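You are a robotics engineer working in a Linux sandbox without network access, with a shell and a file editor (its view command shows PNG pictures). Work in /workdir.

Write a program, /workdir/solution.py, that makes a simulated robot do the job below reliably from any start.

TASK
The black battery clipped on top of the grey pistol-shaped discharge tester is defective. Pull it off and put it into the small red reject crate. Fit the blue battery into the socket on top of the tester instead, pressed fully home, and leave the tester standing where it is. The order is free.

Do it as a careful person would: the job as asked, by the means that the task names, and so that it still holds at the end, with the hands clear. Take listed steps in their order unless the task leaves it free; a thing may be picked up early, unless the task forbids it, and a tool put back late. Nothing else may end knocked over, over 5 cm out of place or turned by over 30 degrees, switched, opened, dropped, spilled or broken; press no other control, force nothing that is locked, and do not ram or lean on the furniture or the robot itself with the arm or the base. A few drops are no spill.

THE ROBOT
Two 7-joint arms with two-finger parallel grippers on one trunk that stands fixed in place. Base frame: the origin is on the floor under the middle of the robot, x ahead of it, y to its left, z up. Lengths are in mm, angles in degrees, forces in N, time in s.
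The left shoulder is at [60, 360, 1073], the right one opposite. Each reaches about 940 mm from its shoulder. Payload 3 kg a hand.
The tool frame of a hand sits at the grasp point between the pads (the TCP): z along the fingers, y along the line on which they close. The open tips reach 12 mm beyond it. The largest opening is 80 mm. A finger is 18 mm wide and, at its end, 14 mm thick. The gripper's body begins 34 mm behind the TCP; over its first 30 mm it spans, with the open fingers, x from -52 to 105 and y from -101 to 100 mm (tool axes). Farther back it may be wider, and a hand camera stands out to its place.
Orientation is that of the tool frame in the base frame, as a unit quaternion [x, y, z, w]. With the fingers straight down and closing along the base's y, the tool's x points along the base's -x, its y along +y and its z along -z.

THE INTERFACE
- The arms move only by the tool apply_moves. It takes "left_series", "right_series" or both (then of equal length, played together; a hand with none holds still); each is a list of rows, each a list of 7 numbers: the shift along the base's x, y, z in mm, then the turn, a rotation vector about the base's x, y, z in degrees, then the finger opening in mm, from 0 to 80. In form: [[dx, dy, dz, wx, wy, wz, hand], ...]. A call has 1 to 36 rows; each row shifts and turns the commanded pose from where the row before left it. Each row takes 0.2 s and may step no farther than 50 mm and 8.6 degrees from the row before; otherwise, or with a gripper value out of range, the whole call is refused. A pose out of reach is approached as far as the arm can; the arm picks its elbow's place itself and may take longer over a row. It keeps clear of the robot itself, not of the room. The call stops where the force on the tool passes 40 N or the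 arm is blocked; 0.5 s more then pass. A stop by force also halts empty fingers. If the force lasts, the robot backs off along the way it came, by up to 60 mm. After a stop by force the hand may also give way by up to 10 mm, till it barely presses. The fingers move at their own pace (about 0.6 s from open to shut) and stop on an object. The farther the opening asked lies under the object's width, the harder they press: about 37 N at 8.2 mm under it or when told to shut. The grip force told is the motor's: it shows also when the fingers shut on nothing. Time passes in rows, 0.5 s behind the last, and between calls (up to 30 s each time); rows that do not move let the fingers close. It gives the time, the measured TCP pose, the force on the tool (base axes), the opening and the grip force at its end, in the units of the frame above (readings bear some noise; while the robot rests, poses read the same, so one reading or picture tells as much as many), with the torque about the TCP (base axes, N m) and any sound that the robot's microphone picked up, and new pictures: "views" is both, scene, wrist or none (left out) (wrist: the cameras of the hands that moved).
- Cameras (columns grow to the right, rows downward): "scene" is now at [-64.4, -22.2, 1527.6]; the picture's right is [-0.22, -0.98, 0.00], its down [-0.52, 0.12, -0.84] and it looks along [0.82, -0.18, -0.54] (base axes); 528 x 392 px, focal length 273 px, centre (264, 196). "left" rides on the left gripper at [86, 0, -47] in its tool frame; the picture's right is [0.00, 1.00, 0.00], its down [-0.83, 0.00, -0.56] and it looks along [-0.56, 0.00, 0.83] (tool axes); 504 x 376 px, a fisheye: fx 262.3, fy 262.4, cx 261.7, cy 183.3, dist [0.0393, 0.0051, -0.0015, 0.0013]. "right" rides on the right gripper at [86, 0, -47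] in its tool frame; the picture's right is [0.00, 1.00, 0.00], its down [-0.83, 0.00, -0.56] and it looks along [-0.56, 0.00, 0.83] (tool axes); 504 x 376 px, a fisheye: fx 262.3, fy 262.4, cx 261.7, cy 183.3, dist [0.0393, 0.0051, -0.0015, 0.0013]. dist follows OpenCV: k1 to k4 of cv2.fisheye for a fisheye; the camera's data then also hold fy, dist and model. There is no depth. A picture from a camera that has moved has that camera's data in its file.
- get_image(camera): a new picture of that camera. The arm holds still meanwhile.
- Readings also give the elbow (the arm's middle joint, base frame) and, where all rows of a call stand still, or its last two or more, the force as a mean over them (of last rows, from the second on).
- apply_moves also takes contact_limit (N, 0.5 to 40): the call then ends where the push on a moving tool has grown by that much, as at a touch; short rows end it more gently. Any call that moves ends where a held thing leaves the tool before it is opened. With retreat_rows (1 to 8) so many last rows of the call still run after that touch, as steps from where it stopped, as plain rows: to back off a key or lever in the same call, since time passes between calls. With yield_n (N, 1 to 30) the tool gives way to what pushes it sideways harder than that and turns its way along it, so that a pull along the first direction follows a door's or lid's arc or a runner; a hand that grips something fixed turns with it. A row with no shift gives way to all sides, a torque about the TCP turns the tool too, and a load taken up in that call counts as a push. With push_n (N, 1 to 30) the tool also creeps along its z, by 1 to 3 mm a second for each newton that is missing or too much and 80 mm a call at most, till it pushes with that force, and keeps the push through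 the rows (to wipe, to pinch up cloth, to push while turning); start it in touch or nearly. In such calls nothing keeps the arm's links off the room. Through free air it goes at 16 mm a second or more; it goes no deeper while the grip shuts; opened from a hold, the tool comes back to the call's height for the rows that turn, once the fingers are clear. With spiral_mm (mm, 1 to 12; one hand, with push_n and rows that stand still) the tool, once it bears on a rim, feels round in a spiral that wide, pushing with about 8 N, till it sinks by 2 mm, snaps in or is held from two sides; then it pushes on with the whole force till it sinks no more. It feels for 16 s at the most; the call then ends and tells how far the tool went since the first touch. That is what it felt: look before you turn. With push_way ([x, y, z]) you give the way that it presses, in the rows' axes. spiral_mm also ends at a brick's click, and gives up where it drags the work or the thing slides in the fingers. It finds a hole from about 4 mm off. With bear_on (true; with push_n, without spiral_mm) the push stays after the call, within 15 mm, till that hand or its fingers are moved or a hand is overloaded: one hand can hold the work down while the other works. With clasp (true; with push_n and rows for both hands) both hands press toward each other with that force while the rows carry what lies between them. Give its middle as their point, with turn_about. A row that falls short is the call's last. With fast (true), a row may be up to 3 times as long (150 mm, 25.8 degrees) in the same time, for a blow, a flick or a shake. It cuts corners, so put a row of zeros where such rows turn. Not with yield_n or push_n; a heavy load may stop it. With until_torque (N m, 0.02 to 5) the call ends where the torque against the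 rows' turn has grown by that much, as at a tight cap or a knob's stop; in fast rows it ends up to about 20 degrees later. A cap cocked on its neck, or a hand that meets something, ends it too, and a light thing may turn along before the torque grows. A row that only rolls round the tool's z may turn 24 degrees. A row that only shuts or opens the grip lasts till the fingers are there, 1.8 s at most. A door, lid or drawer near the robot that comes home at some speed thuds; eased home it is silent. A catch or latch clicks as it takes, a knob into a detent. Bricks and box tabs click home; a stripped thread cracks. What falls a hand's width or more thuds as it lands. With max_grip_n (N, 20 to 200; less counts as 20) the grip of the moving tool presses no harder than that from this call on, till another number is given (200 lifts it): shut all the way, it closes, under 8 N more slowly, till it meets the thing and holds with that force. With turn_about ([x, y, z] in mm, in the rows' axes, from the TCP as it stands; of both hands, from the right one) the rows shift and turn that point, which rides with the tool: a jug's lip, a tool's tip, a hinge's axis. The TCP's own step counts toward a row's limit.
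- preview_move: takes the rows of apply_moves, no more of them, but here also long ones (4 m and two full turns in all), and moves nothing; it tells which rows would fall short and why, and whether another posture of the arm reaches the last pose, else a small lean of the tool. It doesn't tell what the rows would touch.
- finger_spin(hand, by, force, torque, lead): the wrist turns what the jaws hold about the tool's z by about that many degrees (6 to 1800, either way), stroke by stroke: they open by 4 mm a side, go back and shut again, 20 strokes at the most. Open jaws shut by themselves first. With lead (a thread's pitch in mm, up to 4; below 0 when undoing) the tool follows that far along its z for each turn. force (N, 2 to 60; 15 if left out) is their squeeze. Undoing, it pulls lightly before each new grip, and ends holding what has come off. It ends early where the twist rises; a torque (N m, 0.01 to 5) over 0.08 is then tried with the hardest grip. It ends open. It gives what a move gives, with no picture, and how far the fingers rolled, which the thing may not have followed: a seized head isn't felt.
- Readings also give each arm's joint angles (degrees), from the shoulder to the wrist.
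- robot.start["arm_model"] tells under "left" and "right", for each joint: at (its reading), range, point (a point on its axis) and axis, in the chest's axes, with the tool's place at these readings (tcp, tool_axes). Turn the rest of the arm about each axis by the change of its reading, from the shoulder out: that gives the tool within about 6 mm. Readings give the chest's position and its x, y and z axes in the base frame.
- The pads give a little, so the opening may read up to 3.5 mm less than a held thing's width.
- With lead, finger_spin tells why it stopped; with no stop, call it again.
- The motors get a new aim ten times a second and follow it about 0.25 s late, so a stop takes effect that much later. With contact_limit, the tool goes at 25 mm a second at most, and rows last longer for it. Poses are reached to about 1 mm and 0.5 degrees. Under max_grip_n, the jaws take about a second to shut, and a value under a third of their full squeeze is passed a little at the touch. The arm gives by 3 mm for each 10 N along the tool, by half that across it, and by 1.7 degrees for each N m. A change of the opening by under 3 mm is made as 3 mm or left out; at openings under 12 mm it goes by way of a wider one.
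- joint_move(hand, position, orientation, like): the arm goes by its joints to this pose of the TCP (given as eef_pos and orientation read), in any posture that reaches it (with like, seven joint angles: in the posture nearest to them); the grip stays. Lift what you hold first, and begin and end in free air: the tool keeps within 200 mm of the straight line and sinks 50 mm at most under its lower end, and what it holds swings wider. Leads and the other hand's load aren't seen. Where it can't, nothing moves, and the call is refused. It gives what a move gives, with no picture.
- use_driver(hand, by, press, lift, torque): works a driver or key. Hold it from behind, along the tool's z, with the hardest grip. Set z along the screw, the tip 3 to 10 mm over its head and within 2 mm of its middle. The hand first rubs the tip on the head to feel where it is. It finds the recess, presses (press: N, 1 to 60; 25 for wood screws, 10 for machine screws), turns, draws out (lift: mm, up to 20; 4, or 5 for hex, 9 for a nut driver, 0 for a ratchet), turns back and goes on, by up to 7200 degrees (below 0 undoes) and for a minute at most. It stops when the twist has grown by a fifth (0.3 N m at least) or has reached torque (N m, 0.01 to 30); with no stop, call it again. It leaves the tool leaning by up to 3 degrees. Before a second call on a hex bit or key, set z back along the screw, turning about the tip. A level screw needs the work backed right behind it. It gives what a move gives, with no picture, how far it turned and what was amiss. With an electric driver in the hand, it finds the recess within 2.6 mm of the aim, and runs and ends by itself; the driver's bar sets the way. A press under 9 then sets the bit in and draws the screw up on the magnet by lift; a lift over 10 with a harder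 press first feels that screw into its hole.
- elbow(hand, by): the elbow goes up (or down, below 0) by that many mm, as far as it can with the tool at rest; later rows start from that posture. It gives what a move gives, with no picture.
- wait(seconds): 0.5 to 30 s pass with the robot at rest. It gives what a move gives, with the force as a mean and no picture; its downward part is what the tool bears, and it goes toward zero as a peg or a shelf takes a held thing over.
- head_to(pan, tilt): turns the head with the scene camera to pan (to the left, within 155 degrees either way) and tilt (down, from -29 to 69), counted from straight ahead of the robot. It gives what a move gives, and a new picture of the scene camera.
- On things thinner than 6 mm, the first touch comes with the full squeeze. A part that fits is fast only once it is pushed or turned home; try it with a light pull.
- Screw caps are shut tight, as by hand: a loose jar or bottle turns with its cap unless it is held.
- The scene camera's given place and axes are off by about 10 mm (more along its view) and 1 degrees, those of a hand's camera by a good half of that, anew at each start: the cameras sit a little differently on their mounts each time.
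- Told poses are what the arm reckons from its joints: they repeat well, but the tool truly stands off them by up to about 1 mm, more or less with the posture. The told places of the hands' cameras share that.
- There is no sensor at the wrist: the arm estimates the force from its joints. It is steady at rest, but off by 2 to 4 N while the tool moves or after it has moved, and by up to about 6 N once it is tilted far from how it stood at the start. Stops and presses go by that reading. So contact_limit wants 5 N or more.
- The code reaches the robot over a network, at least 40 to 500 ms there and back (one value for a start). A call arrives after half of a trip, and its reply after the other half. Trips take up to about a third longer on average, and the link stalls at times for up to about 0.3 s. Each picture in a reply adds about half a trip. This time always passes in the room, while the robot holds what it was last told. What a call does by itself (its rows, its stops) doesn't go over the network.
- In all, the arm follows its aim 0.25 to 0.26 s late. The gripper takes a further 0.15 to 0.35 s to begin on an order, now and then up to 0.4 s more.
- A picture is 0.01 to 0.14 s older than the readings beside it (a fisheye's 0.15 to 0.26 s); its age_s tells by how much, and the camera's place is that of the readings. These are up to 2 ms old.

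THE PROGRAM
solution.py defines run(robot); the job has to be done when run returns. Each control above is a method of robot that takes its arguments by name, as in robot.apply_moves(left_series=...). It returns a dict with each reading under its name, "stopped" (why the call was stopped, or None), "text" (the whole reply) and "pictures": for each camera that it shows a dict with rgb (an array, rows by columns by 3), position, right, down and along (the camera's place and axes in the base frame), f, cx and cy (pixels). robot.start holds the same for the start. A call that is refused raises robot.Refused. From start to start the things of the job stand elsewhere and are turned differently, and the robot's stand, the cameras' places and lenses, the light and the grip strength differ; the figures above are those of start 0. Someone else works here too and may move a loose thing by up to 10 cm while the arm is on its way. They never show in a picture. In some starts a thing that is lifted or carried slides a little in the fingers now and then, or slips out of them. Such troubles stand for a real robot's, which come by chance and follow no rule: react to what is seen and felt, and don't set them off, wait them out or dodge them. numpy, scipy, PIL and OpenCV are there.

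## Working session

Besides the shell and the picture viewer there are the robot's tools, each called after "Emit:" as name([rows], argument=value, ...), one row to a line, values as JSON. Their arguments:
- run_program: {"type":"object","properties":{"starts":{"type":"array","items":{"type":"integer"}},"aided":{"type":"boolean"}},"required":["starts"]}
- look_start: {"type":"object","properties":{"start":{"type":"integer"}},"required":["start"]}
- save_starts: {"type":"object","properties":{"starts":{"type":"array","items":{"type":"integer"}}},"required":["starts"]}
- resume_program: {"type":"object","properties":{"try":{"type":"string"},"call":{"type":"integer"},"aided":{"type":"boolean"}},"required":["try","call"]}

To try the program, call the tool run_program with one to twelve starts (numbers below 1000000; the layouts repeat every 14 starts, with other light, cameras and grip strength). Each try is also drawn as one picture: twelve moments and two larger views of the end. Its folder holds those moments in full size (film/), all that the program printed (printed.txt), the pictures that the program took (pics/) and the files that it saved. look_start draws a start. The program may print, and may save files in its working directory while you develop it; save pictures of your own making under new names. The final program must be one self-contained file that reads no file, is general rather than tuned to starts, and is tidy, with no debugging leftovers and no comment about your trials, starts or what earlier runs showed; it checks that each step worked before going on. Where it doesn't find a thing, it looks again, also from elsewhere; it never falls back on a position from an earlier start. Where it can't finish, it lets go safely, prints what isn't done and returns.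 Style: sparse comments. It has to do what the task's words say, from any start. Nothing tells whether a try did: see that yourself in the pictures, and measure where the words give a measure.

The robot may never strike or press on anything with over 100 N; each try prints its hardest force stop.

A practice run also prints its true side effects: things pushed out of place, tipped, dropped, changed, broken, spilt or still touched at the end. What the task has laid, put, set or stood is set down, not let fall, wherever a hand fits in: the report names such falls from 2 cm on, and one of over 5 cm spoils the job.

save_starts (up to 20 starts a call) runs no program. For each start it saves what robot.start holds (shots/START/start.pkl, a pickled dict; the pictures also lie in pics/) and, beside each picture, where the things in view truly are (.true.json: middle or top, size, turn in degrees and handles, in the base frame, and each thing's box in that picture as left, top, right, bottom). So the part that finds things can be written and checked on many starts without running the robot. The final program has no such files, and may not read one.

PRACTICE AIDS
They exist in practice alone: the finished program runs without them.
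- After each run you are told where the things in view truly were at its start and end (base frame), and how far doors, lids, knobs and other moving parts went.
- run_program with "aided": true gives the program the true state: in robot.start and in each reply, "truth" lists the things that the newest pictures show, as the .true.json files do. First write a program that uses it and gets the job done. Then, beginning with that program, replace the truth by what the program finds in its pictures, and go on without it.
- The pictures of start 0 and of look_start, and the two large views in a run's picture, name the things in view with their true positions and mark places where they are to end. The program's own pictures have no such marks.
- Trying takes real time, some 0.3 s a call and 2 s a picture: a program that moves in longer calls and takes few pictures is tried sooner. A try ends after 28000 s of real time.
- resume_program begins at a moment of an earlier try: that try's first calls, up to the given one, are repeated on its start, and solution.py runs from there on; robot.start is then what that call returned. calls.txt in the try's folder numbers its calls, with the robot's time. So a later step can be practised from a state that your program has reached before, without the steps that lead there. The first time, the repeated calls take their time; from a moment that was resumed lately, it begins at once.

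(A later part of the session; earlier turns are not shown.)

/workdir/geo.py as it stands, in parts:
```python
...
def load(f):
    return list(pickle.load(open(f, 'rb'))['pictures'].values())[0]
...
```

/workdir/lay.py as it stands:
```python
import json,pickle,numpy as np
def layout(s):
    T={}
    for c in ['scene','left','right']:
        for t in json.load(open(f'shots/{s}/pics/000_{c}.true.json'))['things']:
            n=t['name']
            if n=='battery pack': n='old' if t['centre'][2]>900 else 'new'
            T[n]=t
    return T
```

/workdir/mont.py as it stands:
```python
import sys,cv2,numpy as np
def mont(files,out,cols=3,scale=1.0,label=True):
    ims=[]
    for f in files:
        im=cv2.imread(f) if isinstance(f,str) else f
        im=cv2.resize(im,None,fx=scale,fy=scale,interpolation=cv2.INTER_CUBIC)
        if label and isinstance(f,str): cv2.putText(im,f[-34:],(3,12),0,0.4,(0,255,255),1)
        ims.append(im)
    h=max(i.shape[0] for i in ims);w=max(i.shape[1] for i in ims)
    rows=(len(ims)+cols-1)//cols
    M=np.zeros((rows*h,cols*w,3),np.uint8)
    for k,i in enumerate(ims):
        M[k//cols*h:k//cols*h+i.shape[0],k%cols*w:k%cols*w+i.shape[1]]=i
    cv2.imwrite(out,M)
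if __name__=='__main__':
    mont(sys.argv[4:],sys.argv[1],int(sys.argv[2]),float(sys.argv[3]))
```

```bash
cd /workdir && cut -c1-160 parts/2_print.py; cat parts/3_vision.py parts/5_arm.py
```

```text
SHADES = " .:-=+*#%@"
# The print in the middle of a battery's top, one sign a millimetre.
PRINT = """
|                                    |
|                .                   |
|   =:          -*.                  |
|  .#= -=- .--=.=%==..- :: ---- .-   |
|  .#==#=#==%+%==%=#+=#.**:%*+#.+#.  |
|  .#+#+ ##=#.+++%.+#+#.#*:%:.#=*=   |
|  .#+*+.#*=* =*+%.+#+%:##:%: +##:   |
|  .#==#*#-=* =+=%+#=-%*%*:#. :@*    |
|   :. :-: .. ...::-. --:: :  -%-    |
|                            :*+.    |
|                             :      |
|                                    |
|                                    |
|                                    |
|                                    |
|     .      .                       |
|   .=*.    =*       ==    =-   :+.  |
|   =*#:   :#%.     :##.   +*   +#.  |
|   .:*:  .++#.    .++*    :#: .#=   |
|    .*:  =+:#.    +=-*     *+ -#.   |
|    .#: :*--#:   -#:-*.    -#.++    |
|    .#: =#+*@=   +#+#%=    .#=*:    |
|   :=#=:.::=%:.+..::=#:     +#+     |
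|   -+**=   .+ .+:   .=      :+:     |
|    ....                            |
|                                    |
|                                    |
|                                    |
|                                    |
|    ..        .             .       |
|   -**+.    :+*=.     .+:  -+       |
|  .*+=#+   .#+-*=     +%+  =*::.    |
|  .-  +*   -#. =*    :*+#. -#=++.   |
|     :*=   =*  -*.   =*.*= -%-:*-   |
|    -+=.   =*  :*.  .##=** -*. *=   |
|   -#-     =#. -*.  -%%##%--*  *=   |
|  :#*-:: :.:#=:*+   **...++-*  +=   |
|  :##**=.=: =***:  .+-   -+-=  =-   |
|   ::::. .   ...    .     :..  ..   |
|                                    |
"""

LABEL = np.float32([[SHADES.index(sign) / 9 for sign in row[1:-1]] for row in PRINT.strip().split("\n")])
LABEL_OFFSET = np.array([0.7, 0.0])
LABEL_MARKS = np.array([[-12, -9, 0], [-12, 9, 0], [12, 9, 0], [12, -9, 0]], float)


def blur(image, sigma):
    return cv2.GaussianBlur(image, (0, 0), sigma)


class View:
    """A picture with its camera, corrected by a mount error (shift, turn, zoom)."""

    def __init__(self, picture, mount=np.zeros(7)):
        told = np.column_stack([picture["right"], picture["down"], picture["along"]])
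        self.picture = picture
        self.position = picture["position"] + told @ mount[:3]
        self.axes = told @ Rotation.from_rotvec(mount[3:6], degrees=True).as_matrix()
        self.focal = np.array([picture["f"], picture.get("fy", picture["f"])]) * (1 + mount[6])
        self.middle = np.array([picture["cx"], picture["cy"]])
        self.depth_doubt = 3.0 if mount.any() else 25.0
        self.limit = np.array(picture["rgb"].shape[1::-1]) - 2.0

    def project(self, points):
        d = (points - self.position) @ self.axes
        if self.picture.get("model") == "fisheye":
            radius = np.linalg.norm(d[..., :2], axis=-1) + 1e-9
            angle = np.arctan2(radius, d[..., 2])
            scale = angle * np.polyval([*self.picture["dist"][::-1], 1.0], angle ** 2) / radius
        else:
            scale = 1 / np.maximum(d[..., 2], 1.0)
        return self.middle + self.focal * d[..., :2] * scale[..., None]

    def shows(self, pixels):
        return np.all((pixels > 1) & (pixels < self.limit), axis=-1)

    def blur_at(self, point):
        """About how many mm of a level surface one pixel smears."""
        d = point - self.position
        far = np.linalg.norm(d)
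        return far / self.focal[0] * np.sqrt(far / max(abs(d[2]), 1.0))


class Patch:
    """A view, colour-balanced and laid onto a plane; rows run along the first axis."""

    def __init__(self, view, origin, axes, half, pitch):
        self.origin, self.axes, self.pitch = np.asarray(origin, float), axes, pitch
        shape = np.round(2 * np.asarray(half) / pitch).astype(int)
        self.mid = (shape - 1) / 2
        pixels = view.project(self.point(np.moveaxis(np.indices(shape), 0, -1))).astype(np.float32)
        rgb = view.picture["rgb"]
        balanced = np.float32(100.0 * rgb / (np.median(rgb[::4, ::4], axis=(0, 1)) + 1))
        self.rgb = cv2.remap(balanced, pixels, None, cv2.INTER_CUBIC, borderMode=cv2.BORDER_REPLICATE).clip(0)
        self.seen = view.shows(pixels)

    def point(self, cells):
        return self.origin + ((np.asarray(cells) - self.mid) * self.pitch) @ self.axes[:, :2].T

    def cell(self, points):
        return (points - self.origin) @ self.axes[:, :2] / self.pitch + self.mid


def ramp(value, low, high):
    return np.clip((value - low) / (high - low), 0, 1)


def blueness(rgb):
    return ramp((rgb[..., 2] - rgb[..., 0]) / (rgb[..., 2] + 60), 0.2, 0.36)


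def redness(rgb):
    return ramp((rgb[..., 0] - rgb[..., 1:].max(axis=-1)) / (rgb[..., 0] + 30), 0.2, 0.5)


def yellowness(rgb):
    return ramp((rgb[..., :2].min(axis=-1) - rgb[..., 2]) / (rgb[..., 0] + 30), 0.1, 0.22)


def darkness(rgb):
    return ramp(rgb.max(axis=-1), 75, 45)


def label_candidates(view, middle, radius, blue, count=3, pitch=1.5):
    """Likely places of a battery whose label lies at the height of middle, best first."""
    patch = Patch(view, middle, np.eye(3), (radius, radius), pitch)
    image = blur(patch.rgb[..., 0], 1.0)
    allowed = patch.seen & ((blur(blueness(patch.rgb), 12 / pitch) > 0.35) == blue)
    soft = blur(np.pad(LABEL, ((10, 10), (3, 3))), np.hypot(pitch, 0.8 * view.blur_at(middle)))
    centre = (np.array(soft.shape[::-1]) - 1) / 2
    side = 2 * int(37 / pitch) + 1
    headings = np.arange(0, 360, 7.5)
    scores = []
    for heading in headings:
        warp = cv2.getRotationMatrix2D(centre, heading, 1 / pitch)
        warp[:, 2] += side // 2 - centre
        model, mask = (cv2.warpAffine(part, warp, (side, side)) for part in (soft, np.ones_like(soft)))
        model -= mask * model.sum() / mask.sum()
        mean, power = (cv2.filter2D(part, -1, mask / mask.sum()) for part in (image, image ** 2))
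        spread = np.sqrt(mask.sum() * (np.maximum(power - mean ** 2, 0) + 36))
        scores.append(allowed * cv2.filter2D(image, -1, model / np.linalg.norm(model)) / spread)
    which = np.argmax(scores, axis=0)
    return [Box(patch.point(cell) - UP * BATTERY[2] / 2, headings[which[cell]], BATTERY)
            for _, cell in peaks(np.max(scores, axis=0), 0.38, count, side // 3)]


def peaks(score, least, count, apart):
    score, found = score.copy(), []
    while len(found) < count and score.max() > least:
        cell = np.unravel_index(np.argmax(score), score.shape)
        found.append((score[cell], cell))
        cv2.circle(score, (int(cell[1]), int(cell[0])), apart, 0, -1)
    return found


def match_label(view, origin, axes, slack=6.0):
    """Correlation and pixels of the label's marks near a guessed place."""
    label = cv2.resize(np.pad(LABEL, ((3, 3), (0, 0))), None, fx=2, fy=2, interpolation=cv2.INTER_CUBIC)
    mid = (np.array(label.shape) - 1) / 2 - 2 * LABEL_OFFSET
    patch = Patch(view, origin, axes, np.array(label.shape) / 4 + slack, 0.5)
    image = np.ascontiguousarray(patch.rgb[..., 0])
    smear = 1.4 * np.sqrt(max(view.blur_at(origin) ** 2 - 0.25, 0.0))
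    corner = cv2.minMaxLoc(cv2.matchTemplate(blur(image, 3), blur(label, 3), cv2.TM_CCOEFF_NORMED))[3]
    warp = np.float32([[1, 0, corner[0]], [0, 1, corner[1]], [0, 0, 1]])
    try:
        for sigma in (3.0, 1.2):
            score, warp = cv2.findTransformECC(blur(label, np.hypot(sigma, smear)), blur(image, sigma), warp,
                                               cv2.MOTION_HOMOGRAPHY, (3, 50, 1e-5), None, 1)
    except cv2.error:
        return 0.0, None
    cells = cv2.perspectiveTransform((2 * LABEL_MARKS[None, :, :2] + mid)[..., ::-1].copy(), warp)[0, :, ::-1]
    if not np.abs((cells - cells.mean(axis=0)) / 2 - LABEL_MARKS[:, :2]).max() < 4:
        return 0.0, None
    return score, view.project(patch.point(cells))


def read_label(view, top, blue, radius=150.0):
    """The upright battery whose label lies near a point, and the pixels of the label's marks."""
    for rise in (0, -14, 14, 28):
        for box in label_candidates(view, top + rise * UP, radius, blue):
            ways = [box, box.moved(0, 0, 180)]
            score, pixels, box = max(((*match_label(view, way.top, way.axes), way) for way in ways), key=first)
            if score > 0.85:
                return place_label(view, box.raised(-rise), pixels), pixels
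    return None, None


def label_pixels(view, box):
    return view.project(box.top + LABEL_MARKS @ box.axes.T)


def place_label(view, box, pixels):
    fit = least_squares(lambda move: (label_pixels(view, box.moved(*move)) - pixels).ravel(), np.zeros(3))
    return box.moved(*fit.x)


def label_in_space(view, box, pixels):
    """The battery at the height that its label's size tells, and its lean."""
    def misfit(change):
        axes = Rotation.from_rotvec(change[3:], degrees=True).as_matrix() @ box.axes
        return np.r_[(view.project(box.top + change[:3] + LABEL_MARKS @ axes.T) - pixels).ravel(), change[3:] / 100]

    change = least_squares(misfit, np.zeros(6)).x
    return Box(box.centre + change[:3], box.heading + change[5], BATTERY), np.hypot(*change[3:5])


def mount_error(box, sightings):
    """A hand camera's mount error from one label seen from several sides; None if the views disagree."""
    doubt = np.array([6.0, 6.0, 10.0, 0.7, 0.7, 0.7, 0.01])

    def misfit(values):
        errors = [label_pixels(View(picture, values[:7]), box.moved(*values[7:])) - pixels
                  for picture, pixels in sightings]
        return np.r_[values[:7] / doubt, np.ravel(errors) / 0.5]

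    fit = least_squares(misfit, np.zeros(10))
    return fit.x[:7] if np.abs(fit.fun).max() < 5 else None

class Arm(Reach):
    """One arm with its gripper and camera."""

    def __init__(self, robot, name, sounds):
        start = robot.start
        super().__init__(np.add(start["chest position"], start["arm_model"][name]["point"][1]))
        self.robot, self.name, self.sounds = robot, name, sounds
        self.home = make_pose(self.shoulder + [320, self.side * 60, 230], 0.0)
        self.mount = np.zeros(7)
        self.opening = 80.0
        self.load = None
        self.aim = self.home
        self.read(start)
        self.aim = self.at

    def read(self, reply):
        heading, roll, pitch = Rotation.from_quat(reply[f"{self.name}_orientation"]).as_euler("ZXY", degrees=True)
        heading = self.aim[3] + wrap(heading - self.aim[3])
        self.at = np.array([*reply[f"{self.name}_eef_pos"], heading, wrap(180 - pitch), roll])
        self.gap, self.elbow = reply[f"{self.name}_finger_gap"], reply[f"{self.name}_elbow"]
        self.lift = reply.get(f"{self.name}_mean force", reply[f"{self.name}_wrist_force"])[2]
        if reply.get("heard"):
            self.sounds.append(str(reply["heard"]))

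    def follow(self, poses, opening=None, **options):
        """Go through the poses, one a row; False if the arm was stopped or fell short."""
        if opening is not None:
            self.opening = float(opening)
        for row in range(0, len(poses), 24):
            chain = np.vstack([self.aim, poses[row:row + 24]])
            turns = Rotation.from_matrix(tool_axes(chain))
            rows = np.column_stack([np.diff(chain[:, :3], axis=0),
                                    (turns[1:] * turns[:-1].inv()).as_rotvec(degrees=True),
                                    np.full(len(chain) - 1, self.opening)])
            reply = self.robot.apply_moves(**{f"{self.name}_series": rows.tolist()}, **options)
            self.read(reply)
            cut_short = bool(reply["stopped"]) or "out of reach" in reply["text"]
            self.aim = self.at if cut_short or "push_n" in options else chain[-1]
            if self.load and self.gap < self.load.width - 8:
                battery, self.load = self.load.battery, None
                battery.lose(self.at[:3])
                raise Setback(f"the {battery.name} battery slipped out of the fingers")
            if cut_short:
                return False
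        return True

    def go(self, pose, step=20.0, **options):
        return self.follow(line(self.aim, pose, step), **options)

    def stay(self, rows=2, **options):
        return self.follow(np.tile(self.aim, (rows, 1)), **options)

    def arrive(self, pose, step=20.0, tolerance=2.0, **options):
        """Go straight to a pose in free air and check that the hand is there."""
        for _ in range(3):
            if not self.go(pose, step, **options):
                raise Setback(f"the {self.name} hand was held up on its way")
            if np.linalg.norm(self.at[:3] - pose[:3]) < tolerance and np.abs(self.at[3:] - pose[3:]).max() < 1:
                return
            self.aim = self.at
        if np.linalg.norm(self.at[:3] - pose[:3]) > 3:
            raise Setback(f"the {self.name} hand did not get where it should")

    def go_by(self, corners):
        """Follow a planned way, with the elbow kept up as the plan expects."""
        for corner in corners:
            self.arrive(corner, 25.0 if self.load else 35.0)
            stray = self.solve(corner[None])[1][0, -1] - self.elbow
            if np.linalg.norm(stray) > 90 and stray[2] > 10:
                self.read(self.robot.elbow(hand=self.name, by=float(stray[2])))

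    def feel_to(self, pose, step=5.0, limit=10):
        """Go slowly; True if the hand meets something on the way."""
        return not self.go(pose, step, contact_limit=limit)

    def touch_down(self, depth):
        return self.feel_to(shifted(self.aim, -depth * UP), 1.2, 7)

    def press(self, force):
        self.stay(6, push_n=force, push_way=[0, 0, -1])

    def grip(self, opening):
        self.stay(1, opening=opening)

    def loosen(self):
        """Open by the least step that the gripper makes."""
        held = self.gap
        for step in (2.6, 2.7, 2.8, 3.1, 3.4):
            self.stay(3, opening=held + step)
            if self.gap > held + 1:
                return

    def look(self):
        self.stay(1)
        view = View(self.robot.get_image(camera=self.name)["pictures"][self.name], self.mount)
        if self.load:
            corners = self.load.centre + CORNERS * self.load.size / 2 @ self.load.axes.T
            view.limit[1] = view.project(self.at[:3] + corners @ tool_axes(self.at).T)[:, 1].min() - 8
        return view


class Battery:
    def __init__(self, name):
        self.name, self.blue = name, name == "blue"
        self.box = self.lost_at = self.view = self.pixels = self.fall_toward = None
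        self.label_up, self.level, self.done = True, True, False

    def lose(self, near):
        self.box, self.lost_at, self.done = None, near, False


class Load:
    """A held battery and how it sits in the hand."""

    def __init__(self, battery, pose, stopover=None, tip=0.0):
        tool = tool_axes(pose)
        heading = pose[3] + 180 * round(wrap(battery.box.heading - pose[3]) / 180)
        self.battery, self.stopover, self.size = battery, stopover, battery.box.size
        self.tilt = pose[4] + tip
        self.width, self.setbacks = self.size[1], 0
        self.centre = (battery.box.centre - pose[:3]) @ tool * [1, 0, 1]
        self.axes = tool.T @ yaw_axes(heading)

    def spheres(self):
        spots = np.array(list(itertools.product((-1, 0, 1), (-1, 1), (-1, 1)))) * (self.size / 2 - 12)
        return np.column_stack([self.centre + spots @ self.axes.T, np.full(len(spots), 16)])

    def hand_pose(self, arm, point, heading, tilt):
        """The pose that holds the battery's middle over a point, its lowest edge at that height."""
        tool = tool_axes(make_pose(point, heading, tilt))
        height = np.abs(tool @ self.axes)[2] @ (self.size / 2 - 4) + 4
        return arm.pose(point + height * UP - tool @ self.centre, heading, tilt)
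```

```bash
cd /workdir && cat parts/6_plan.py; cat dev_tail.py mk.sh t_ck.py t_ck2.py t_ck3.py
```

```text
class Cell:
    """What is known of the bench, and plans that keep clear of it."""
    TILTS = (0, 10, -10, 20, -20, -30, 25, -38, 30, 35, 40)

    def __init__(self, arms):
        self.arms = arms
        self.old, self.new = Battery("black"), Battery("blue")
        self.housing = self.crate = self.edge = None
        self.fixtures = []
        self.lead = np.empty((0, 3))
        self.dice, self.repeats = np.random.default_rng(0), 0

    def variety(self):
        """A cost that makes plans differ once the same setback has come again."""
        return self.dice.uniform(0, 10 * self.repeats)

    def seat(self):
        return Box(self.housing.top + UP * BATTERY[2] / 2, self.housing.heading, BATTERY)

    def goal(self, battery, size):
        if battery.blue:
            return self.seat()
        return Box([*self.crate.centre[:2], CRATE_FLOOR + size[2] / 2], self.crate.heading, size)

    def obstacles(self, besides=None):
        boxes = self.fixtures + (tester_parts(self.housing) if self.housing else [])
        others = [battery.box for battery in (self.old, self.new) if battery is not besides]
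        return boxes + [box for box in [self.crate] + others if box]

    def room(self, arm, poses, besides=None, opening=80.0, touching=None, load=None):
        """Spare reach and clearance at each pose; the fingers may meet the box named touching."""
        spare, centres, radii = arm.solve(poses)
        tips = finger_spheres(opening)
        if load:
            tips = np.vstack([finger_spheres(load.width), load.spheres()])
        tip_centres = poses[:, None, :3] + np.einsum("nij,kj->nki", tool_axes(poses), tips[:, :3])
        clear = (centres[..., 2] - BENCH - radii).min(axis=1)
        for box in self.obstacles(besides):
            clear = np.minimum(clear, (box.distance(centres) - radii).min(axis=1))
            if box is not touching:
                clear = np.minimum(clear, (box.distance(tip_centres) - tips[:, 3]).min(axis=1))
        return spare, clear

    def support(self, box):
        """The housing or the crate if the box lies on it."""
        if self.housing and box.centre[2] > HOUSING_TOP:
            return self.housing
        if self.crate and self.crate.distance(box.centre, 2) < 0:
            return self.crate
        return None

    def strain(self, arm, pose, battery, box, margin):
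        """How tight it is to work on a box at this pose; None if it cannot be done."""
        spare, clear = self.room(arm, np.array([pose, hover(pose, 20), hover(pose)]), battery,
                                 box.size[1] + 22, self.support(box))
        if spare.min() < 4 + margin or clear.min() < 2 + margin / 2:
            return None
        turn = abs(pose[3] - arm.bearing(pose))
        return max(0, 25 - spare.min()) + max(0, 15 - clear.min()) + turn / 15 + self.variety()

    @staticmethod
    def grasp_pose(arm, box, heading, tilt, shift):
        point = box.top + (tip_height(tilt) - GRIP_DEPTH) * UP + shift * yaw_axes(heading)[:, 0]
        return arm.pose(point, heading, tilt)

    def grasps(self, arm, battery, box, margin):
        """The best (cost, pose) for each (tilt, shift along the battery) that works."""
        found = {}
        if np.linalg.norm(box.centre - arm.shoulder) > 960:
            return found
        for tilt in self.TILTS:
            for shift in {0, -12 * int(np.sign(tilt))}:
                options = []
                for heading in (box.heading, box.heading + 180):
                    pose = self.grasp_pose(arm, box, heading, tilt, shift)
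                    strain = self.strain(arm, pose, battery, box, margin)
                    if strain is not None:
                        options.append((strain + abs(tilt) / 3 + abs(shift) / 2, pose))
                if options:
                    found[tilt, shift] = min(options, key=first)
        return found

    def all_grasps(self, battery, box, margin, arms):
        return {arm: self.grasps(arm, battery, box, margin) for arm in arms}

    @staticmethod
    def link(takes, leaves):
        """The cheapest (cost, arm, pose) to take a battery so that it can be left at the other place."""
        options = [(cost + later + 4 * abs(tilt - next_tilt), arm, pose)
                   for arm in takes for (tilt, shift), (cost, pose) in takes[arm].items()
                   for (next_tilt, next_shift), (later, _) in leaves[arm].items()
                   if shift == next_shift and abs(tilt - next_tilt) <= 15]
        return min(options, key=first, default=None)

    def free_spots(self, battery, start, goal):
        """Free places on the bench, those on the way from start to goal first."""
        spots = np.array(list(itertools.product(np.arange(self.edge + 110, 800, 35), np.arange(-280, 400, 35),
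                                                [BENCH])))
        space = np.min([box.distance(spots, 2) for box in self.obstacles(battery)], axis=0)
        if len(self.lead):
            space = np.minimum(space, np.linalg.norm(spots[:, None] - self.lead, axis=2).min(axis=1) + 20)
        far = np.max([np.linalg.norm((spots - arm.shoulder)[:, :2], axis=1) for arm in self.arms], axis=0)
        way = sum(np.linalg.norm((spots - end)[:, :2], axis=1) for end in (start, goal))
        cost = way + 3 * np.maximum(0, 140 - space) + 3 * np.maximum(0, far - 740)
        return [spots[i] for i in np.argsort(cost) if space[i] > 75]

    def plan_leg(self, battery, box, margin, arms):
        """(arm, grasp, stopover or None) for the next carry toward the goal; None if there is none."""
        goal = self.goal(battery, box.size)
        takes = self.all_grasps(battery, box, margin, arms)
        if not any(takes.values()):
            return None
        leaves = self.all_grasps(battery, goal, margin, self.arms)
        if not any(leaves.values()):
            raise Setback(f"the place for the {battery.name} battery is out of reach")
        direct = self.link(takes, leaves)
        options = [(*direct, None)] if direct else []
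        if not direct or direct[0] > 90:
            for tried, spot in enumerate(self.free_spots(battery, box.centre, goal.centre)[:40:2]):
                if tried > 1 and options:
                    break
                for heading in (0, 45, 90, 135):
                    stop = Box(spot + UP * box.size[2] / 2, heading, box.size)
                    there = self.all_grasps(battery, stop, 10.0, self.arms)
                    out, on = self.link(takes, there), self.link(there, leaves)
                    if out and on:
                        options.append((out[0] + on[0] + 80 + 5 * tried, *out[1:], stop))
        return min(options, key=first)[1:] if options else None

    def plan_slide(self, battery):
        """(arm, touch pose, end pose) to slide a battery to where it can be gripped."""
        box, touches = battery.box, []
        for arm, tilt, turn, inset in itertools.product(self.arms, (0, 20, 30, -35, -46),
                                                        (0, 10, -10, 30, -30, 60, -60, 90, -90), (0, 8, 15)):
            bearing = arm.bearing(box.centre)
            point = box.top + tip_height(tilt) * UP - inset * yaw_axes(bearing)[:, 0]
            pose = arm.pose(point, bearing + turn + 180 * (tilt < 0), tilt)
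            strain = self.strain(arm, pose, battery, box, 3.0)
            if strain is not None:
                touches.append((strain + abs(tilt) / 5 + inset / 2, arm, pose))
        for _, arm, pose in sorted(touches, key=first)[:4]:
            for length, turn in itertools.product((90, 130, 170), (0, 30, -30, 60, -60, 90, -90, 135, -135, 180)):
                shift = -length * yaw_axes(arm.bearing(box.centre) + turn)[:, 0]
                way = line(pose, make_pose(pose[:3] + shift, pose[3], max(pose[4], -30)))
                spare, clear = self.room(arm, way, battery, 0.0)
                space = np.min([other.distance(np.linspace(box.centre, box.centre + shift, 9), 2)
                                for other in self.obstacles(battery)], axis=0)
                end = box.moved(*shift[:2])
                if (spare.min() > 4 and clear.min() > 3 and space.min() >= min(55, space[0]) and space[-1] > 70
                        and end.centre[0] > self.edge + 70 and self.plan_leg(battery, end, 16.0, self.arms)):
                    return arm, pose, way[-1]
        return None

    def plan_upend(self, battery, arms):
        """(arm, grasp, place, tip) to stand a battery that lies on its back on one end."""
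        box, options = battery.box, []
        spots = self.free_spots(battery, box.centre, box.centre)[:40:3]
        for arm, heading, tilt in itertools.product(arms, (box.heading, box.heading + 180), (-38, -30, 25, 20)):
            tip = -90 * np.sign(tilt)
            grasp = self.grasp_pose(arm, box, heading, tilt, tip / 4)
            strain = self.strain(arm, grasp, battery, box, 2.0)
            if strain is None:
                continue
            load = Load(battery, grasp, None, tip)
            for (rank, spot), turn in itertools.product(enumerate(spots), range(0, 360, 30)):
                pose = load.hand_pose(arm, spot, arm.bearing(spot) + turn, tilt + 0.9 * tip)
                place = Box(spot + UP * BATTERY[0] / 2, pose[3], BATTERY[::-1])
                later = self.strain(arm, pose, battery, place, 8.0)
                if later is not None:
                    options.append((strain + later + 3 * rank, arm, grasp, place, tip))
        return min(options, key=first)[1:] if options else None

    def plan_topple(self, battery, arms):
        """(arm, start pose, end pose) to push a standing battery over with the fingertips."""
        box, options = battery.box, []
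        thin = box.axes[:, np.argmin(box.size[:2])]
        ways = [way for way in (thin, -thin) if battery.fall_toward is None or way @ battery.fall_toward > 0]
        for arm, way, turn, tilt in itertools.product(arms, ways, (0, 90, 180, 270), (0, 20, 35, -20, -40)):
            point = box.top + (tip_height(tilt) - 13) * UP
            ends = np.array([arm.pose(point, box.heading + turn, tilt)] * 2)
            ends[:, :3] += np.outer((-42, box.size[2] / 4), way)
            spare, clear = self.room(arm, np.vstack([ends, hover(ends[0]), hover(ends[1])]), battery, 0.0)
            space = min(other.distance(box.centre + 50 * way, 2) for other in self.obstacles(battery))
            if spare.min() > 6 and clear.min() > 6:
                options.append((abs(tilt) / 3 + abs(ends[0, 3] - arm.aim[3]) / 10 - min(space, 70), arm, *ends))
        return min(options, key=first)[1:] if options else None

    def plan_release(self, arm, place):
        """The pose that sets the held battery down on a place."""
        load, options = arm.load, []
        slack = 24 if place.size[2] < place.size[0] else 9
        for extra, heading in itertools.product(range(-slack, slack + 1, 3), (place.heading, place.heading + 180)):
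            pose = load.hand_pose(arm, place.centre - UP * place.size[2] / 2, heading, load.tilt + extra)
            strain = self.strain(arm, pose, load.battery, place, 0.0)
            if strain is not None:
                options.append((strain + 4 * abs(extra) + abs(pose[3] - arm.aim[3]) / 10, pose))
        if not options:
            raise Setback(f"the {load.battery.name} battery cannot be set down as it is held")
        return min(options, key=first)[1]

    def plan_stopover(self, arm):
        """A free place nearby for the held battery."""
        for spot in self.free_spots(arm.load.battery, arm.aim[:3], arm.aim[:3])[arm.load.setbacks::5]:
            place = Box(spot + UP * arm.load.size[2] / 2, arm.aim[3], arm.load.size)
            with contextlib.suppress(Setback):
                self.plan_release(arm, place)
                return place
        return None

    def view_poses(self, arm, point, like):
        """(cost, pose) for poses from which the hand's camera sees a point from above."""
        sights = [(18, 250), (22, 225), (18, 300)]
        if not arm.load:
            sights = [(24, 160), (36, 160), (24, 200), (48, 190), (36, 250), (48, 250), (48, 320)]
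        poses, costs = [], []
        for turn, tilt, (rank, (angle, far)) in itertools.product(range(-160, 181, 20), {like[4], -35, -18, 0, 15, 30},
                                                                  enumerate(sights)):
            tool = tool_axes(make_pose(point, like[3] + turn, tilt))
            ray = np.array([-np.sin(np.radians(angle)), 0, np.cos(np.radians(angle))])
            poses.append(arm.pose(point - tool @ (CAMERA + far * ray), like[3] + turn, tilt))
            costs.append(abs(tilt - like[4]) / 3 + 3 * rank + max(0, abs(angle + tilt) - 30))
        spare, clear = self.room(arm, np.array(poses), load=arm.load)
        costs = costs + np.maximum(0, 50 - clear) / 2 + np.maximum(0, 25 - spare) / 2
        usable = (spare > 8) & (clear > 20) & (costs < 70)
        return [(costs[i] + self.variety(), poses[i]) for i in np.flatnonzero(usable)]

    def plan_view(self, arm, point, like):
        options = [(cost + abs(pose[3] - like[3]) / 4, pose) for cost, pose in self.view_poses(arm, point, like)]
        if not options:
            raise Setback("there is no room to look from")
        return min(options, key=first)[1]

    def plan_orbit(self, arm, point, like):
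        """Three poses to see a point from, turned well apart; the last is much like the given one."""
        chosen = [self.plan_view(arm, point, like)]
        options = self.view_poses(arm, point + 25 * UP, make_pose(point, like[3]))
        for _ in range(2):
            chosen.append(min(((cost + abs(pose[3] - chosen[-1][3]) / 10
                                - min(80, *(abs(wrap(pose[3] - other[3])) for other in chosen)), pose)
                               for cost, pose in options), key=first, default=(0, chosen[0]))[1])
        return chosen[::-1]

    def plan_path(self, arm, goal):
        for margin in (25, 12, 5):
            corners = self.search_path(arm, goal, margin)
            if corners:
                return corners
        raise Setback(f"there is no clear way for the {arm.name} hand")

    def waypoints(self, arm, start, goal):
        """Poses in free air that a way from start to goal might go by."""
        vias = start + self.dice.uniform(-0.3, 1.3, (400, 1)).clip(0, 1) * (goal - start)
        low, high = sorted((start, goal), key=lambda end: end[2])
        vias[:, :2] += self.dice.normal(size=(400, 2)) * self.dice.uniform(20, 170, (400, 1))
        vias[:, 2] = self.dice.uniform(low[2], max(high[2], HOUSING_TOP + 150) + 20, 400)
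        vias[:, 4] *= self.dice.uniform(0, 1.6, 400).clip(0, 1)
        if arm.load:
            shafts = itertools.product(range(0, 360, 30), (120, 170, 230), (0, high[2] - low[2]))
            vias = np.vstack([shifted(high, yaw_axes(turn) @ [out, 0, -down]) for turn, out, down in shafts] + [vias])
        spare, clear = self.room(arm, vias, opening=arm.gap, load=arm.load)
        return vias[(spare > 8) & (clear > 25) & (vias[:, 0] > arm.home[0] - 30)][:130]

    def search_path(self, arm, goal, margin):
        """Corners of a clear way; a load stays low and over the bare bench where it can."""
        start, load = arm.aim, arm.load
        spare, clear = self.room(arm, np.array([start, goal]), opening=arm.gap, load=load)
        need_spare = min(4, spare.min() - 1)

        def fall(height):
            return bool(load) * ((height - BENCH) / 90) ** 2

        def cost(a, b):
            poses = line(a, b, 15.0)
            reach, room = self.room(arm, poses, opening=arm.gap, load=load)
            need = np.min([end_room - 1 + np.linalg.norm(poses[:, :3] - end[:3], axis=1) / 8
                           for end, end_room in zip((start, goal), clear)], axis=0)
            if reach.min() < need_spare or np.any(room < np.minimum(need, margin)):
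                return np.inf
            weight = 1 + np.maximum(0, 50 - room) / 25
            if load:
                brink = poses[:, 0] - self.edge < 50 + (poses[:, 2] - BENCH) / 3
                cluttered = np.any([box.distance(poses[:, :3], 2) < 45 + box.size[2] / 3
                                    for box in self.obstacles()], axis=0)
                weight += fall(poses[:, 2]) + (2 + fall(poses[:, 2])) * (3 * brink + 2 * cluttered)
            return weight.mean() * (np.linalg.norm(b[:3] - a[:3]) + 20)

        best = (cost(start, goal), [goal])
        if np.isfinite(best[0]) and (not load or np.linalg.norm(goal[:3] - start[:3]) < 60):
            return best[1]
        vias = self.waypoints(arm, start, goal)
        out, on = np.array([(cost(start, via), cost(via, goal)) for via in vias]).reshape(-1, 2).T
        best = min([best] + [(a + b, [via, goal]) for a, b, via in zip(out, on, vias)], key=first)
        apart = np.linalg.norm(vias[:, None, :3] - vias[:, :3], axis=2) + 20
        bound = out[:, None] + on + apart * (1 + fall((vias[:, None, 2] + vias[:, 2]) / 2))
        for i, j in zip(*np.unravel_index(np.argsort(bound, axis=None)[:200], bound.shape)):
            if bound[i, j] < best[0]:
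                best = min(best, (out[i] + cost(vias[i], vias[j]) + on[j], [vias[i], vias[j], goal]), key=first)
        return best[1] if np.isfinite(best[0]) else None


# ---------------------------------------------------------------- development harness
import pickle, time, traceback, functools
np.set_printoptions(suppress=True, linewidth=200, precision=1)
TRUE = {}
LOG = open('log.txt', 'w')
def log(*a):
    print(*a, file=LOG); LOG.flush()
class Spy:
    def __init__(s, r):
        s._r = r; s.start = r.start; s.Refused = r.Refused; s.n = 0; s.clock = 0; s.note(r.start)
    def note(s, o):
        s.clock = o.get('clock', s.clock)
        tr = o.get('truth')
        if tr:
            th = tr['things'] if isinstance(tr, dict) else tr
            bats = [t for t in th if t['name'] == 'battery pack']
            if bats: TRUE['bats'] = bats
            for t in th: TRUE[t['name']] = t
    def __getattr__(s, name):
        f = getattr(s._r, name)
        def call(**k):
            o = f(**k); s.n += 1; s.note(o)
            if name == 'get_image':
                pickle.dump(dict(pic=o['pictures'][k['camera']], truth=dict(TRUE), mounts={a.name: a.mount for a in JOB.arms}, at={a.name: a.at for a in JOB.arms}, cam=k['camera'], boxes={n: b and (b.centre, b.heading, b.size) for n, b in (('housing', JOB.housing), ('crate', JOB.crate))}, loads={a.name: a.load and (a.load.centre, a.load.axes, a.load.size) for a in JOB.arms}, stack=list(STACK)), open(f'p{s.n:03d}.pkl', 'wb'))
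                log(f'      #{s.n} image', k['camera'])
            elif name == 'elbow':
                log(f'      #{s.n} ELBOW', k, np.array(o[k['hand'] + '_joint angles'][:3]), 'E', stray(k['hand'], o), o[k['hand'] + '_eef_pos'], o['stopped'])
            elif name == 'apply_moves':
                h = 'left' if 'left_series' in k else 'right'
                odd = [l[:200] for l in o['text'].split('\n') if not l.startswith(('left_', 'right_', 'chest', 'head', 'clock', 'left joints', 'right joints', 'stop', 'truth'))]
                log(f'      #{s.n} t{s.clock} {h[0]} n{len(k[h+"_series"])}', np.array(o[h + '_eef_pos']), 'F', np.array(o[h + '_wrist_force']), 'g', o[h + '_finger_gap'], 'J', np.array(o[h + '_joint angles'][:3]).round().astype(int), 'E', stray(h, o), *[f'{a}={b}' for a, b in k.items() if 'series' not in a and a != 'push_way'], (o['stopped'] or '')[:70], *odd)
            return o
        return call
STACK = []
def stray(h, o):
    a = JOB.arms[h == 'right']; hd, roll, pitch = Rotation.from_quat(o[h + '_orientation']).as_euler('ZXY', degrees=True)
    return (a.solve(np.array([[*o[h + '_eef_pos'], hd, wrap(180 - pitch), roll]]))[1][0, -1] - o[h + '_elbow']).round().astype(int)
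def show(a):
    if isinstance(a, (Arm, Battery)): return a.name
    if isinstance(a, Box): return f'Box({a.centre} {a.heading:.1f})'
    if isinstance(a, np.ndarray): return str(a.round())
    if isinstance(a, (tuple, list)): return '(' + ' '.join(show(b) for b in a) + ')'
    return '' if isinstance(a, (View, dict)) else str(a)
def traced(cls, name, after=None):
    if not hasattr(cls, name): return
    f = getattr(cls, name)
    def g(self, *a, **k):
        if not after: log(' ' * len(STACK) + name, *[show(x) for x in a])
        STACK.append(name); t = time.process_time()
        try: r = f(self, *a, **k)
        finally: STACK.pop()
        if after: log(' ' * len(STACK) + name, after(self, r, *a), f'{time.process_time() - t:.1f}s')
        return r
    setattr(cls, name, g)
def err(box, centre, heading):
    return f'ERR {(box.centre - centre) @ box.axes} {wrap(box.heading - heading, 180):.1f}'
def bat_err(box):
    if not box: return 'None'
    if 'bats' not in TRUE: return show(box)
    t = min(TRUE['bats'], key=lambda t: np.linalg.norm(box.centre - t['centre']))
    return show(box) + ' ' + err(box, t['centre'], t['yaw'] - 90) + f" tilt {t['tilt']}"
def gun_err(box):
    t = TRUE.get('contact discharge gun')
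    if not t or not box: return show(box)
    a = np.radians(t['yaw'])
    return show(box) + ' ' + err(box, np.array(t['centre']) + [-46.5 * np.sin(a), 46.5 * np.cos(a), 82.5], t['yaw'] - 90)
def load_err(l, r, view, pose):
    tool = tool_axes(pose); ax = tool @ l.axes
    return f'{r} {l.centre} level {l.level_tilt():.1f} ' + bat_err(Box(pose[:3] + tool @ l.centre, np.degrees(np.arctan2(ax[1, 0], ax[0, 0])), BATTERY))
for _n in 'fetch examine calibrate slide pick pry reject fit set_aside let_go park glance recover find_battery find_crate find_tester press_home look_around topple confirm'.split(): traced(Job, _n)
traced(Job, 'see_battery', lambda j, r, v, b, *a: b.name + ' ' + bat_err(b.box) + ('' if b.level and b.label_up else f' NOTLEVEL up={b.label_up} {b.box and b.box.size}'))
traced(Job, 'check_tester', lambda j, r, *a: f'{r} ' + gun_err(j.housing))
_crate = lambda j, r, *a: f'{r} ' + show(j.crate) + (' ' + err(j.crate, TRUE['reject dish']['centre'], TRUE['reject dish']['yaw']) if 'reject dish' in TRUE and j.crate else '')
traced(Job, 'check_crate', _crate)
traced(Job, 'see_tester', lambda j, r, *a: gun_err(j.housing))
traced(Job, 'see_crate', _crate)
traced(Job, 'plan_path', lambda j, r, *a: show(r))
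_rl = read_label
def read_label(view, *a):
    box, px = _rl(view, *a)
    if box:
        b, lean = label_in_space(view, box, px); log('      free', b.centre - box.centre, round(lean, 1))
    return box, px
_me = mount_error
def mount_error(*a):
    r = _me(*a); log('   MOUNT', None if r is None else np.round(r * [1, 1, 1, 1, 1, 1, 100], 2).tolist()); return r
_si = Setback.__init__
def _sb(self, *a):
    _si(self, *a); log('SETBACK', *a, STACK)
Setback.__init__ = _sb
def run(robot):
    global JOB
    spy = Spy(robot); JOB = Job(spy)
    try: JOB.work()
    except Exception: log('CRASH', traceback.format_exc()); print('CRASH', traceback.format_exc()[-200:])
    log('END', JOB.old.done, JOB.new.done, JOB.confirmed, 'clock', spy.clock, 'calls', spy.n)
    print('END', JOB.old.done, JOB.new.done)
#!/bin/bash
cd /workdir
if [ "$1" = final ]; then cat parts/[1-9]*.py > solution.py; else cat parts/[1-9]*.py dev_tail.py $1 > solution.py; fi
python3 -m py_compile solution.py && wc -l solution.py
from ld import *
def PV(r,n):
    d=pickle.load(open(f'runs/{r}/p{n:03d}.pkl','rb')); v=View(d['pic'],d['mounts'].get(d['cam'],np.zeros(7)))
    l=d.get('loads',{}).get(d['cam'])
    if l:
        at=d['at'][d['cam']]; v.limit[1]=v.project(at[:3]+(l[0]+CORNERS*l[2]/2@l[1].T)@tool_axes(at).T)[:,1].min()-8
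    return v,d
def true_h(d):
    t=d['truth']['contact discharge gun']; a=np.radians(t['yaw'])
    return Box(np.array(t['centre'])+[-46.5*np.sin(a),46.5*np.cos(a),82.5],t['yaw']-90,HOUSING)
def true_c(d):
    t=d['truth']['reject dish']; return Box(t['centre'],t['yaw'],CRATE)
def offs(v,box,rad,feat):
    e=Edges(v,box.top,130,feat); p,nn=silhouette(v,box,rad,40); st=np.arange(-8,8.1,.25)
    k=np.argmax(e.profiles(e.grain,p,nn,st),1); w=e.profiles(e.sure,p,nn,st)[np.arange(len(p)),k]
    vis=v.shows(v.project(p)); loc=box.local(p)
    return ' '.join(f'({l[0]:.0f},{l[1]:.0f}){st[i]:.1f}/{x:.1f}' for l,i,x,s in zip(loc,k,w,vis) if s)
if __name__=='__main__':
  for r,n in (('019_start108',10),('019_start111',8),('019_start100',47)):
    v,d=PV(r,n); s,b=Edges(v,true_c(d).top,130,redness).settle(true_c(d),4.,14); print(r,n,s,'\n',offs(v,b,4.,redness))
  for n in (99,102):
    v,d=PV('019_start100',n); b=true_h(d); print(n,Edges(v,b.top,130).settle(b,10.)[0],v.limit,'\n',offs(v,b,10.,None))
  print(start(0)['arm_model']['left']['range'],start(0)['arm_model']['right']['range'])
from t_ck import *
items=[]
for f in sorted(glob.glob('runs/01[5679]_*/log.txt')):
    L=open(f).read().split('\n'); r=f.split('/')[1]
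    for i,l in enumerate(L):
        if 'check_tester' in l and 'image' in L[i-1]: items.append((r,int(L[i-1].split('#')[1].split()[0])))
items+=[('019_start100',102),('019_start100',186)]
for r,n in items:
    v,d=PV(r,n); b=true_h(d); e=Edges(v,b.top,130); o=[]
    vis=np.mean(v.shows(v.project(silhouette(v,b,12.)[0])))
    for rad in (12,14,16):
        s,c=e.settle(b.moved(1.5,-1.5,1),rad,6.); l=b.local(c.centre); o.append(f'{s/vis:.2f} {l[0]:5.1f} {l[1]:5.1f} {c.heading-b.heading:5.1f}')
    print(f'{r:13}',n,f"vis {vis:.2f} tilt {d['at'][d['cam']][4]:4.0f} z {d['at'][d['cam']][2]:.0f}",' | '.join(o))
for r,n in (('019_start108',10),('019_start111',8),('019_start100',47)):
    v,d=PV(r,n); t=true_c(d); s,b=Edges(v,t.top,200,redness).search(Box(t.centre,0,CRATE),4.)[0]; print(r,n,s,t.local(b.centre),wrap(b.heading-t.heading,180))
from t_ck import *
items=[]
for f in sorted(glob.glob(sys.argv[1]+'/log.txt')):
    L=open(f).read().split('\n'); r=f.split('/')[1]
    for i,l in enumerate(L):
        if 'check_crate' in l and 'image' in L[i-1]: items.append((r,int(L[i-1].split('#')[1].split()[0])))
rng=np.random.default_rng(0)
for r,n in items:
    v,d=PV(r,n); b=true_c(d); o=[]; far=[]
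    for k in range(12):
        g=b.moved(*rng.normal(size=2)*7,rng.normal()); c=Edges(v,g.top,130,redness).check(g,4.,18.,0.8)
        o.append('None' if c is None else '%.0f,%.1f'%tuple(b.local(c.centre)[:2]))
    for k in range(40):
        a=rng.uniform(0,6.3); g=b.moved(*(rng.uniform(25,100)*np.array([np.cos(a),np.sin(a)])),rng.normal()*3); c=Edges(v,g.top,130,redness).check(g,4.,18.,0.8)
        if c: far.append('%.0f,%.1f'%tuple(b.local(c.centre)[:2]))
    print(r,n,'tilt',d['at'][d['cam']][4].round(),*o,'| far:',*far)
```

```bash
cd /workdir && cat ld.py sm.py sub.py | head -80; ls runs | tr '\n' ' '; grep -h "moved\|not where" runs/*/log.txt | cut -c1-120 | sort | uniq -c
```

```text
import glob,time,pickle,sys,os
for _f in sorted(glob.glob('/workdir/parts/[1-9]*.py')): exec(compile(open(_f).read(),_f,'exec'))
from lay import layout
from geo import load,gam
from mont import mont
np.set_printoptions(suppress=True,linewidth=200,precision=2)
def start(s): return pickle.load(open(f'/workdir/shots/{s}/start.pkl','rb'))
import sys,glob,re,numpy as np
for f in sorted(glob.glob(f'runs/{sys.argv[1]}*/log.txt')):
    L=open(f).read().split('\n'); print('==',f.split('/')[1])
    E=[(np.linalg.norm([float(x) for x in m.group(1).split()]),l) for l in L if (m:=re.search(r' E \[([^\]]*)\]',l))]
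    print('  stray median %.0f max %.0f'%(np.median([e for e,_ in E]),max(E)[0]), 'elbow calls',sum('ELBOW' in l for l in L),'presses',sum('push_n=30' in l for l in L), 'after confirm:', [l.strip() for l in L[[i for i,l in enumerate(L) if l.startswith('confirm') or l.startswith('END')][0]:] if l.startswith('find')])
    for l in L:
        if re.search('check_|SETBACK|left the tool|passed its|out of reach|CRASH|NOTLEVEL'+('|ELBOW' if len(sys.argv)>2 else ''),l): print('  ',re.sub(r' +',' ',re.sub(r'Box\([^)]*\)|[FJ] \[[^\]]*\]','',l) if 'NOTLEVEL' not in l else l)[:120])
def sub(p,a,b):
    import glob
    if len(p)==1: p=glob.glob(f'/workdir/parts/{p}_*.py')[0]
    s=open(p).read(); assert s.count(a)==1,(p,a,s.count(a)); open(p,'w').write(s.replace(a,b))
def between(p,a,b,new):
    import glob
    if len(p)==1: p=glob.glob(f'/workdir/parts/{p}_*.py')[0]
    s=open(p).read(); assert s.count(a)==1,(p,a,s.count(a)); i=s.index(a); j=s.index(b,i+1) if b else len(s)
    open(p,'w').write(s[:i]+new+s[j:])
002_start1 003_start0 004_start0 005_start0 005_start14 006_start0 006_start14 006_start28 007_start18 007_start4 008_start18 008_start4 009_start18 009_start32 010_start32 010_start46 010_start60 011_start0 011_start7 011_start9 012_start7 013_start7 014_start0 014_start10 014_start7 015_start1 015_start10 015_start6 015_start7 016_start0 016_start11 016_start12 016_start13 016_start2 016_start3 016_start4 016_start5 016_start8 016_start9 017_start0 017_start13 018_start100 018_start101 018_start102 018_start103 018_start104 018_start105 018_start106 018_start107 018_start108 018_start109 018_start110 018_start111 019_start100 019_start104 019_start108 019_start109 019_start111 019_start99 020_start111 021_start111 022_start108 022_start111 022_start112 022_start113 022_start114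 022_start116       5     raise Setback(f"the {battery.name} battery is not where it was")
      4 <run_path>.Setback: the black battery is not where it was
      1 <run_path>.Setback: the blue battery is not where it was
      1 SETBACK the black battery is not where it should be ['reject', 'let_go', 'examine']
      1 SETBACK the black battery is not where it was ['advance', 'pick', 'see_battery']
      3 SETBACK the black battery is not where it was ['advance', 'reject', 'let_go', 'see_battery']
     13 SETBACK the blue battery is not where it should be ['fetch', 'calibrate']
      1 SETBACK the blue battery is not where it was ['advance', 'fit', 'let_go', 'see_battery']
      2 SETBACK the place for the blue battery is not where it was ['fit']
```

```bash
cd /workdir && cat > t_mv.py <<'E'
from ld import *
for r in sorted(glob.glob('runs/*')):
    fs=sorted(glob.glob(r+'/p[0-9]*.pkl'))
    if not fs: continue
    prev={}
    out=[]
    for f in fs:
        try: d=pickle.load(open(f,'rb'))
        except Exception as e: continue
        t=d.get('truth') if isinstance(d,dict) else None
        if not isinstance(t,dict): continue
        for k in ('contact discharge gun','reject dish'):
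            if k in t:
                c=np.array([*t[k]['centre'],t[k]['yaw']])
                if k in prev and np.abs(c-prev[k]).max()>2: out.append(f'{k[-4:]} {f[-7:-4]} {(c-prev[k]).round(1)}')
                prev[k]=c
    if out: print(r,*out)
E
python3 t_mv.py; grep -il "someone\|moved by" runs/*/*.txt | head; ls runs/022_start108 | head -30
```

```text
runs/011_start0 dish 050 [-16.  -3.  48.   0.]
runs/011_start7 dish 044 [-8.  2. 50.  0.]
runs/011_start9 dish 046 [-8.  0. 51.  0.]
runs/014_start0  gun 042 [1. 3. 0. 0.]
runs/016_start3 dish 066 [-3.  2.  0.  1.]
runs/017_start13  gun 184 [-3.  0.  0.  0.]
runs/019_start109  gun 045 [-4.  7.  0. -1.]
runs/022_start112  gun 048 [1. 3. 0. 0.]
calls.txt
film
film.png
log.txt
p005.pkl
p010.pkl
p013.pkl
p019.pkl
p022.pkl
p026.pkl
p051.pkl
p066.pkl
p069.pkl
p083.pkl
p086.pkl
p114.pkl
p118.pkl
p120.pkl
p121.pkl
pics
printed.txt
solution.py
```

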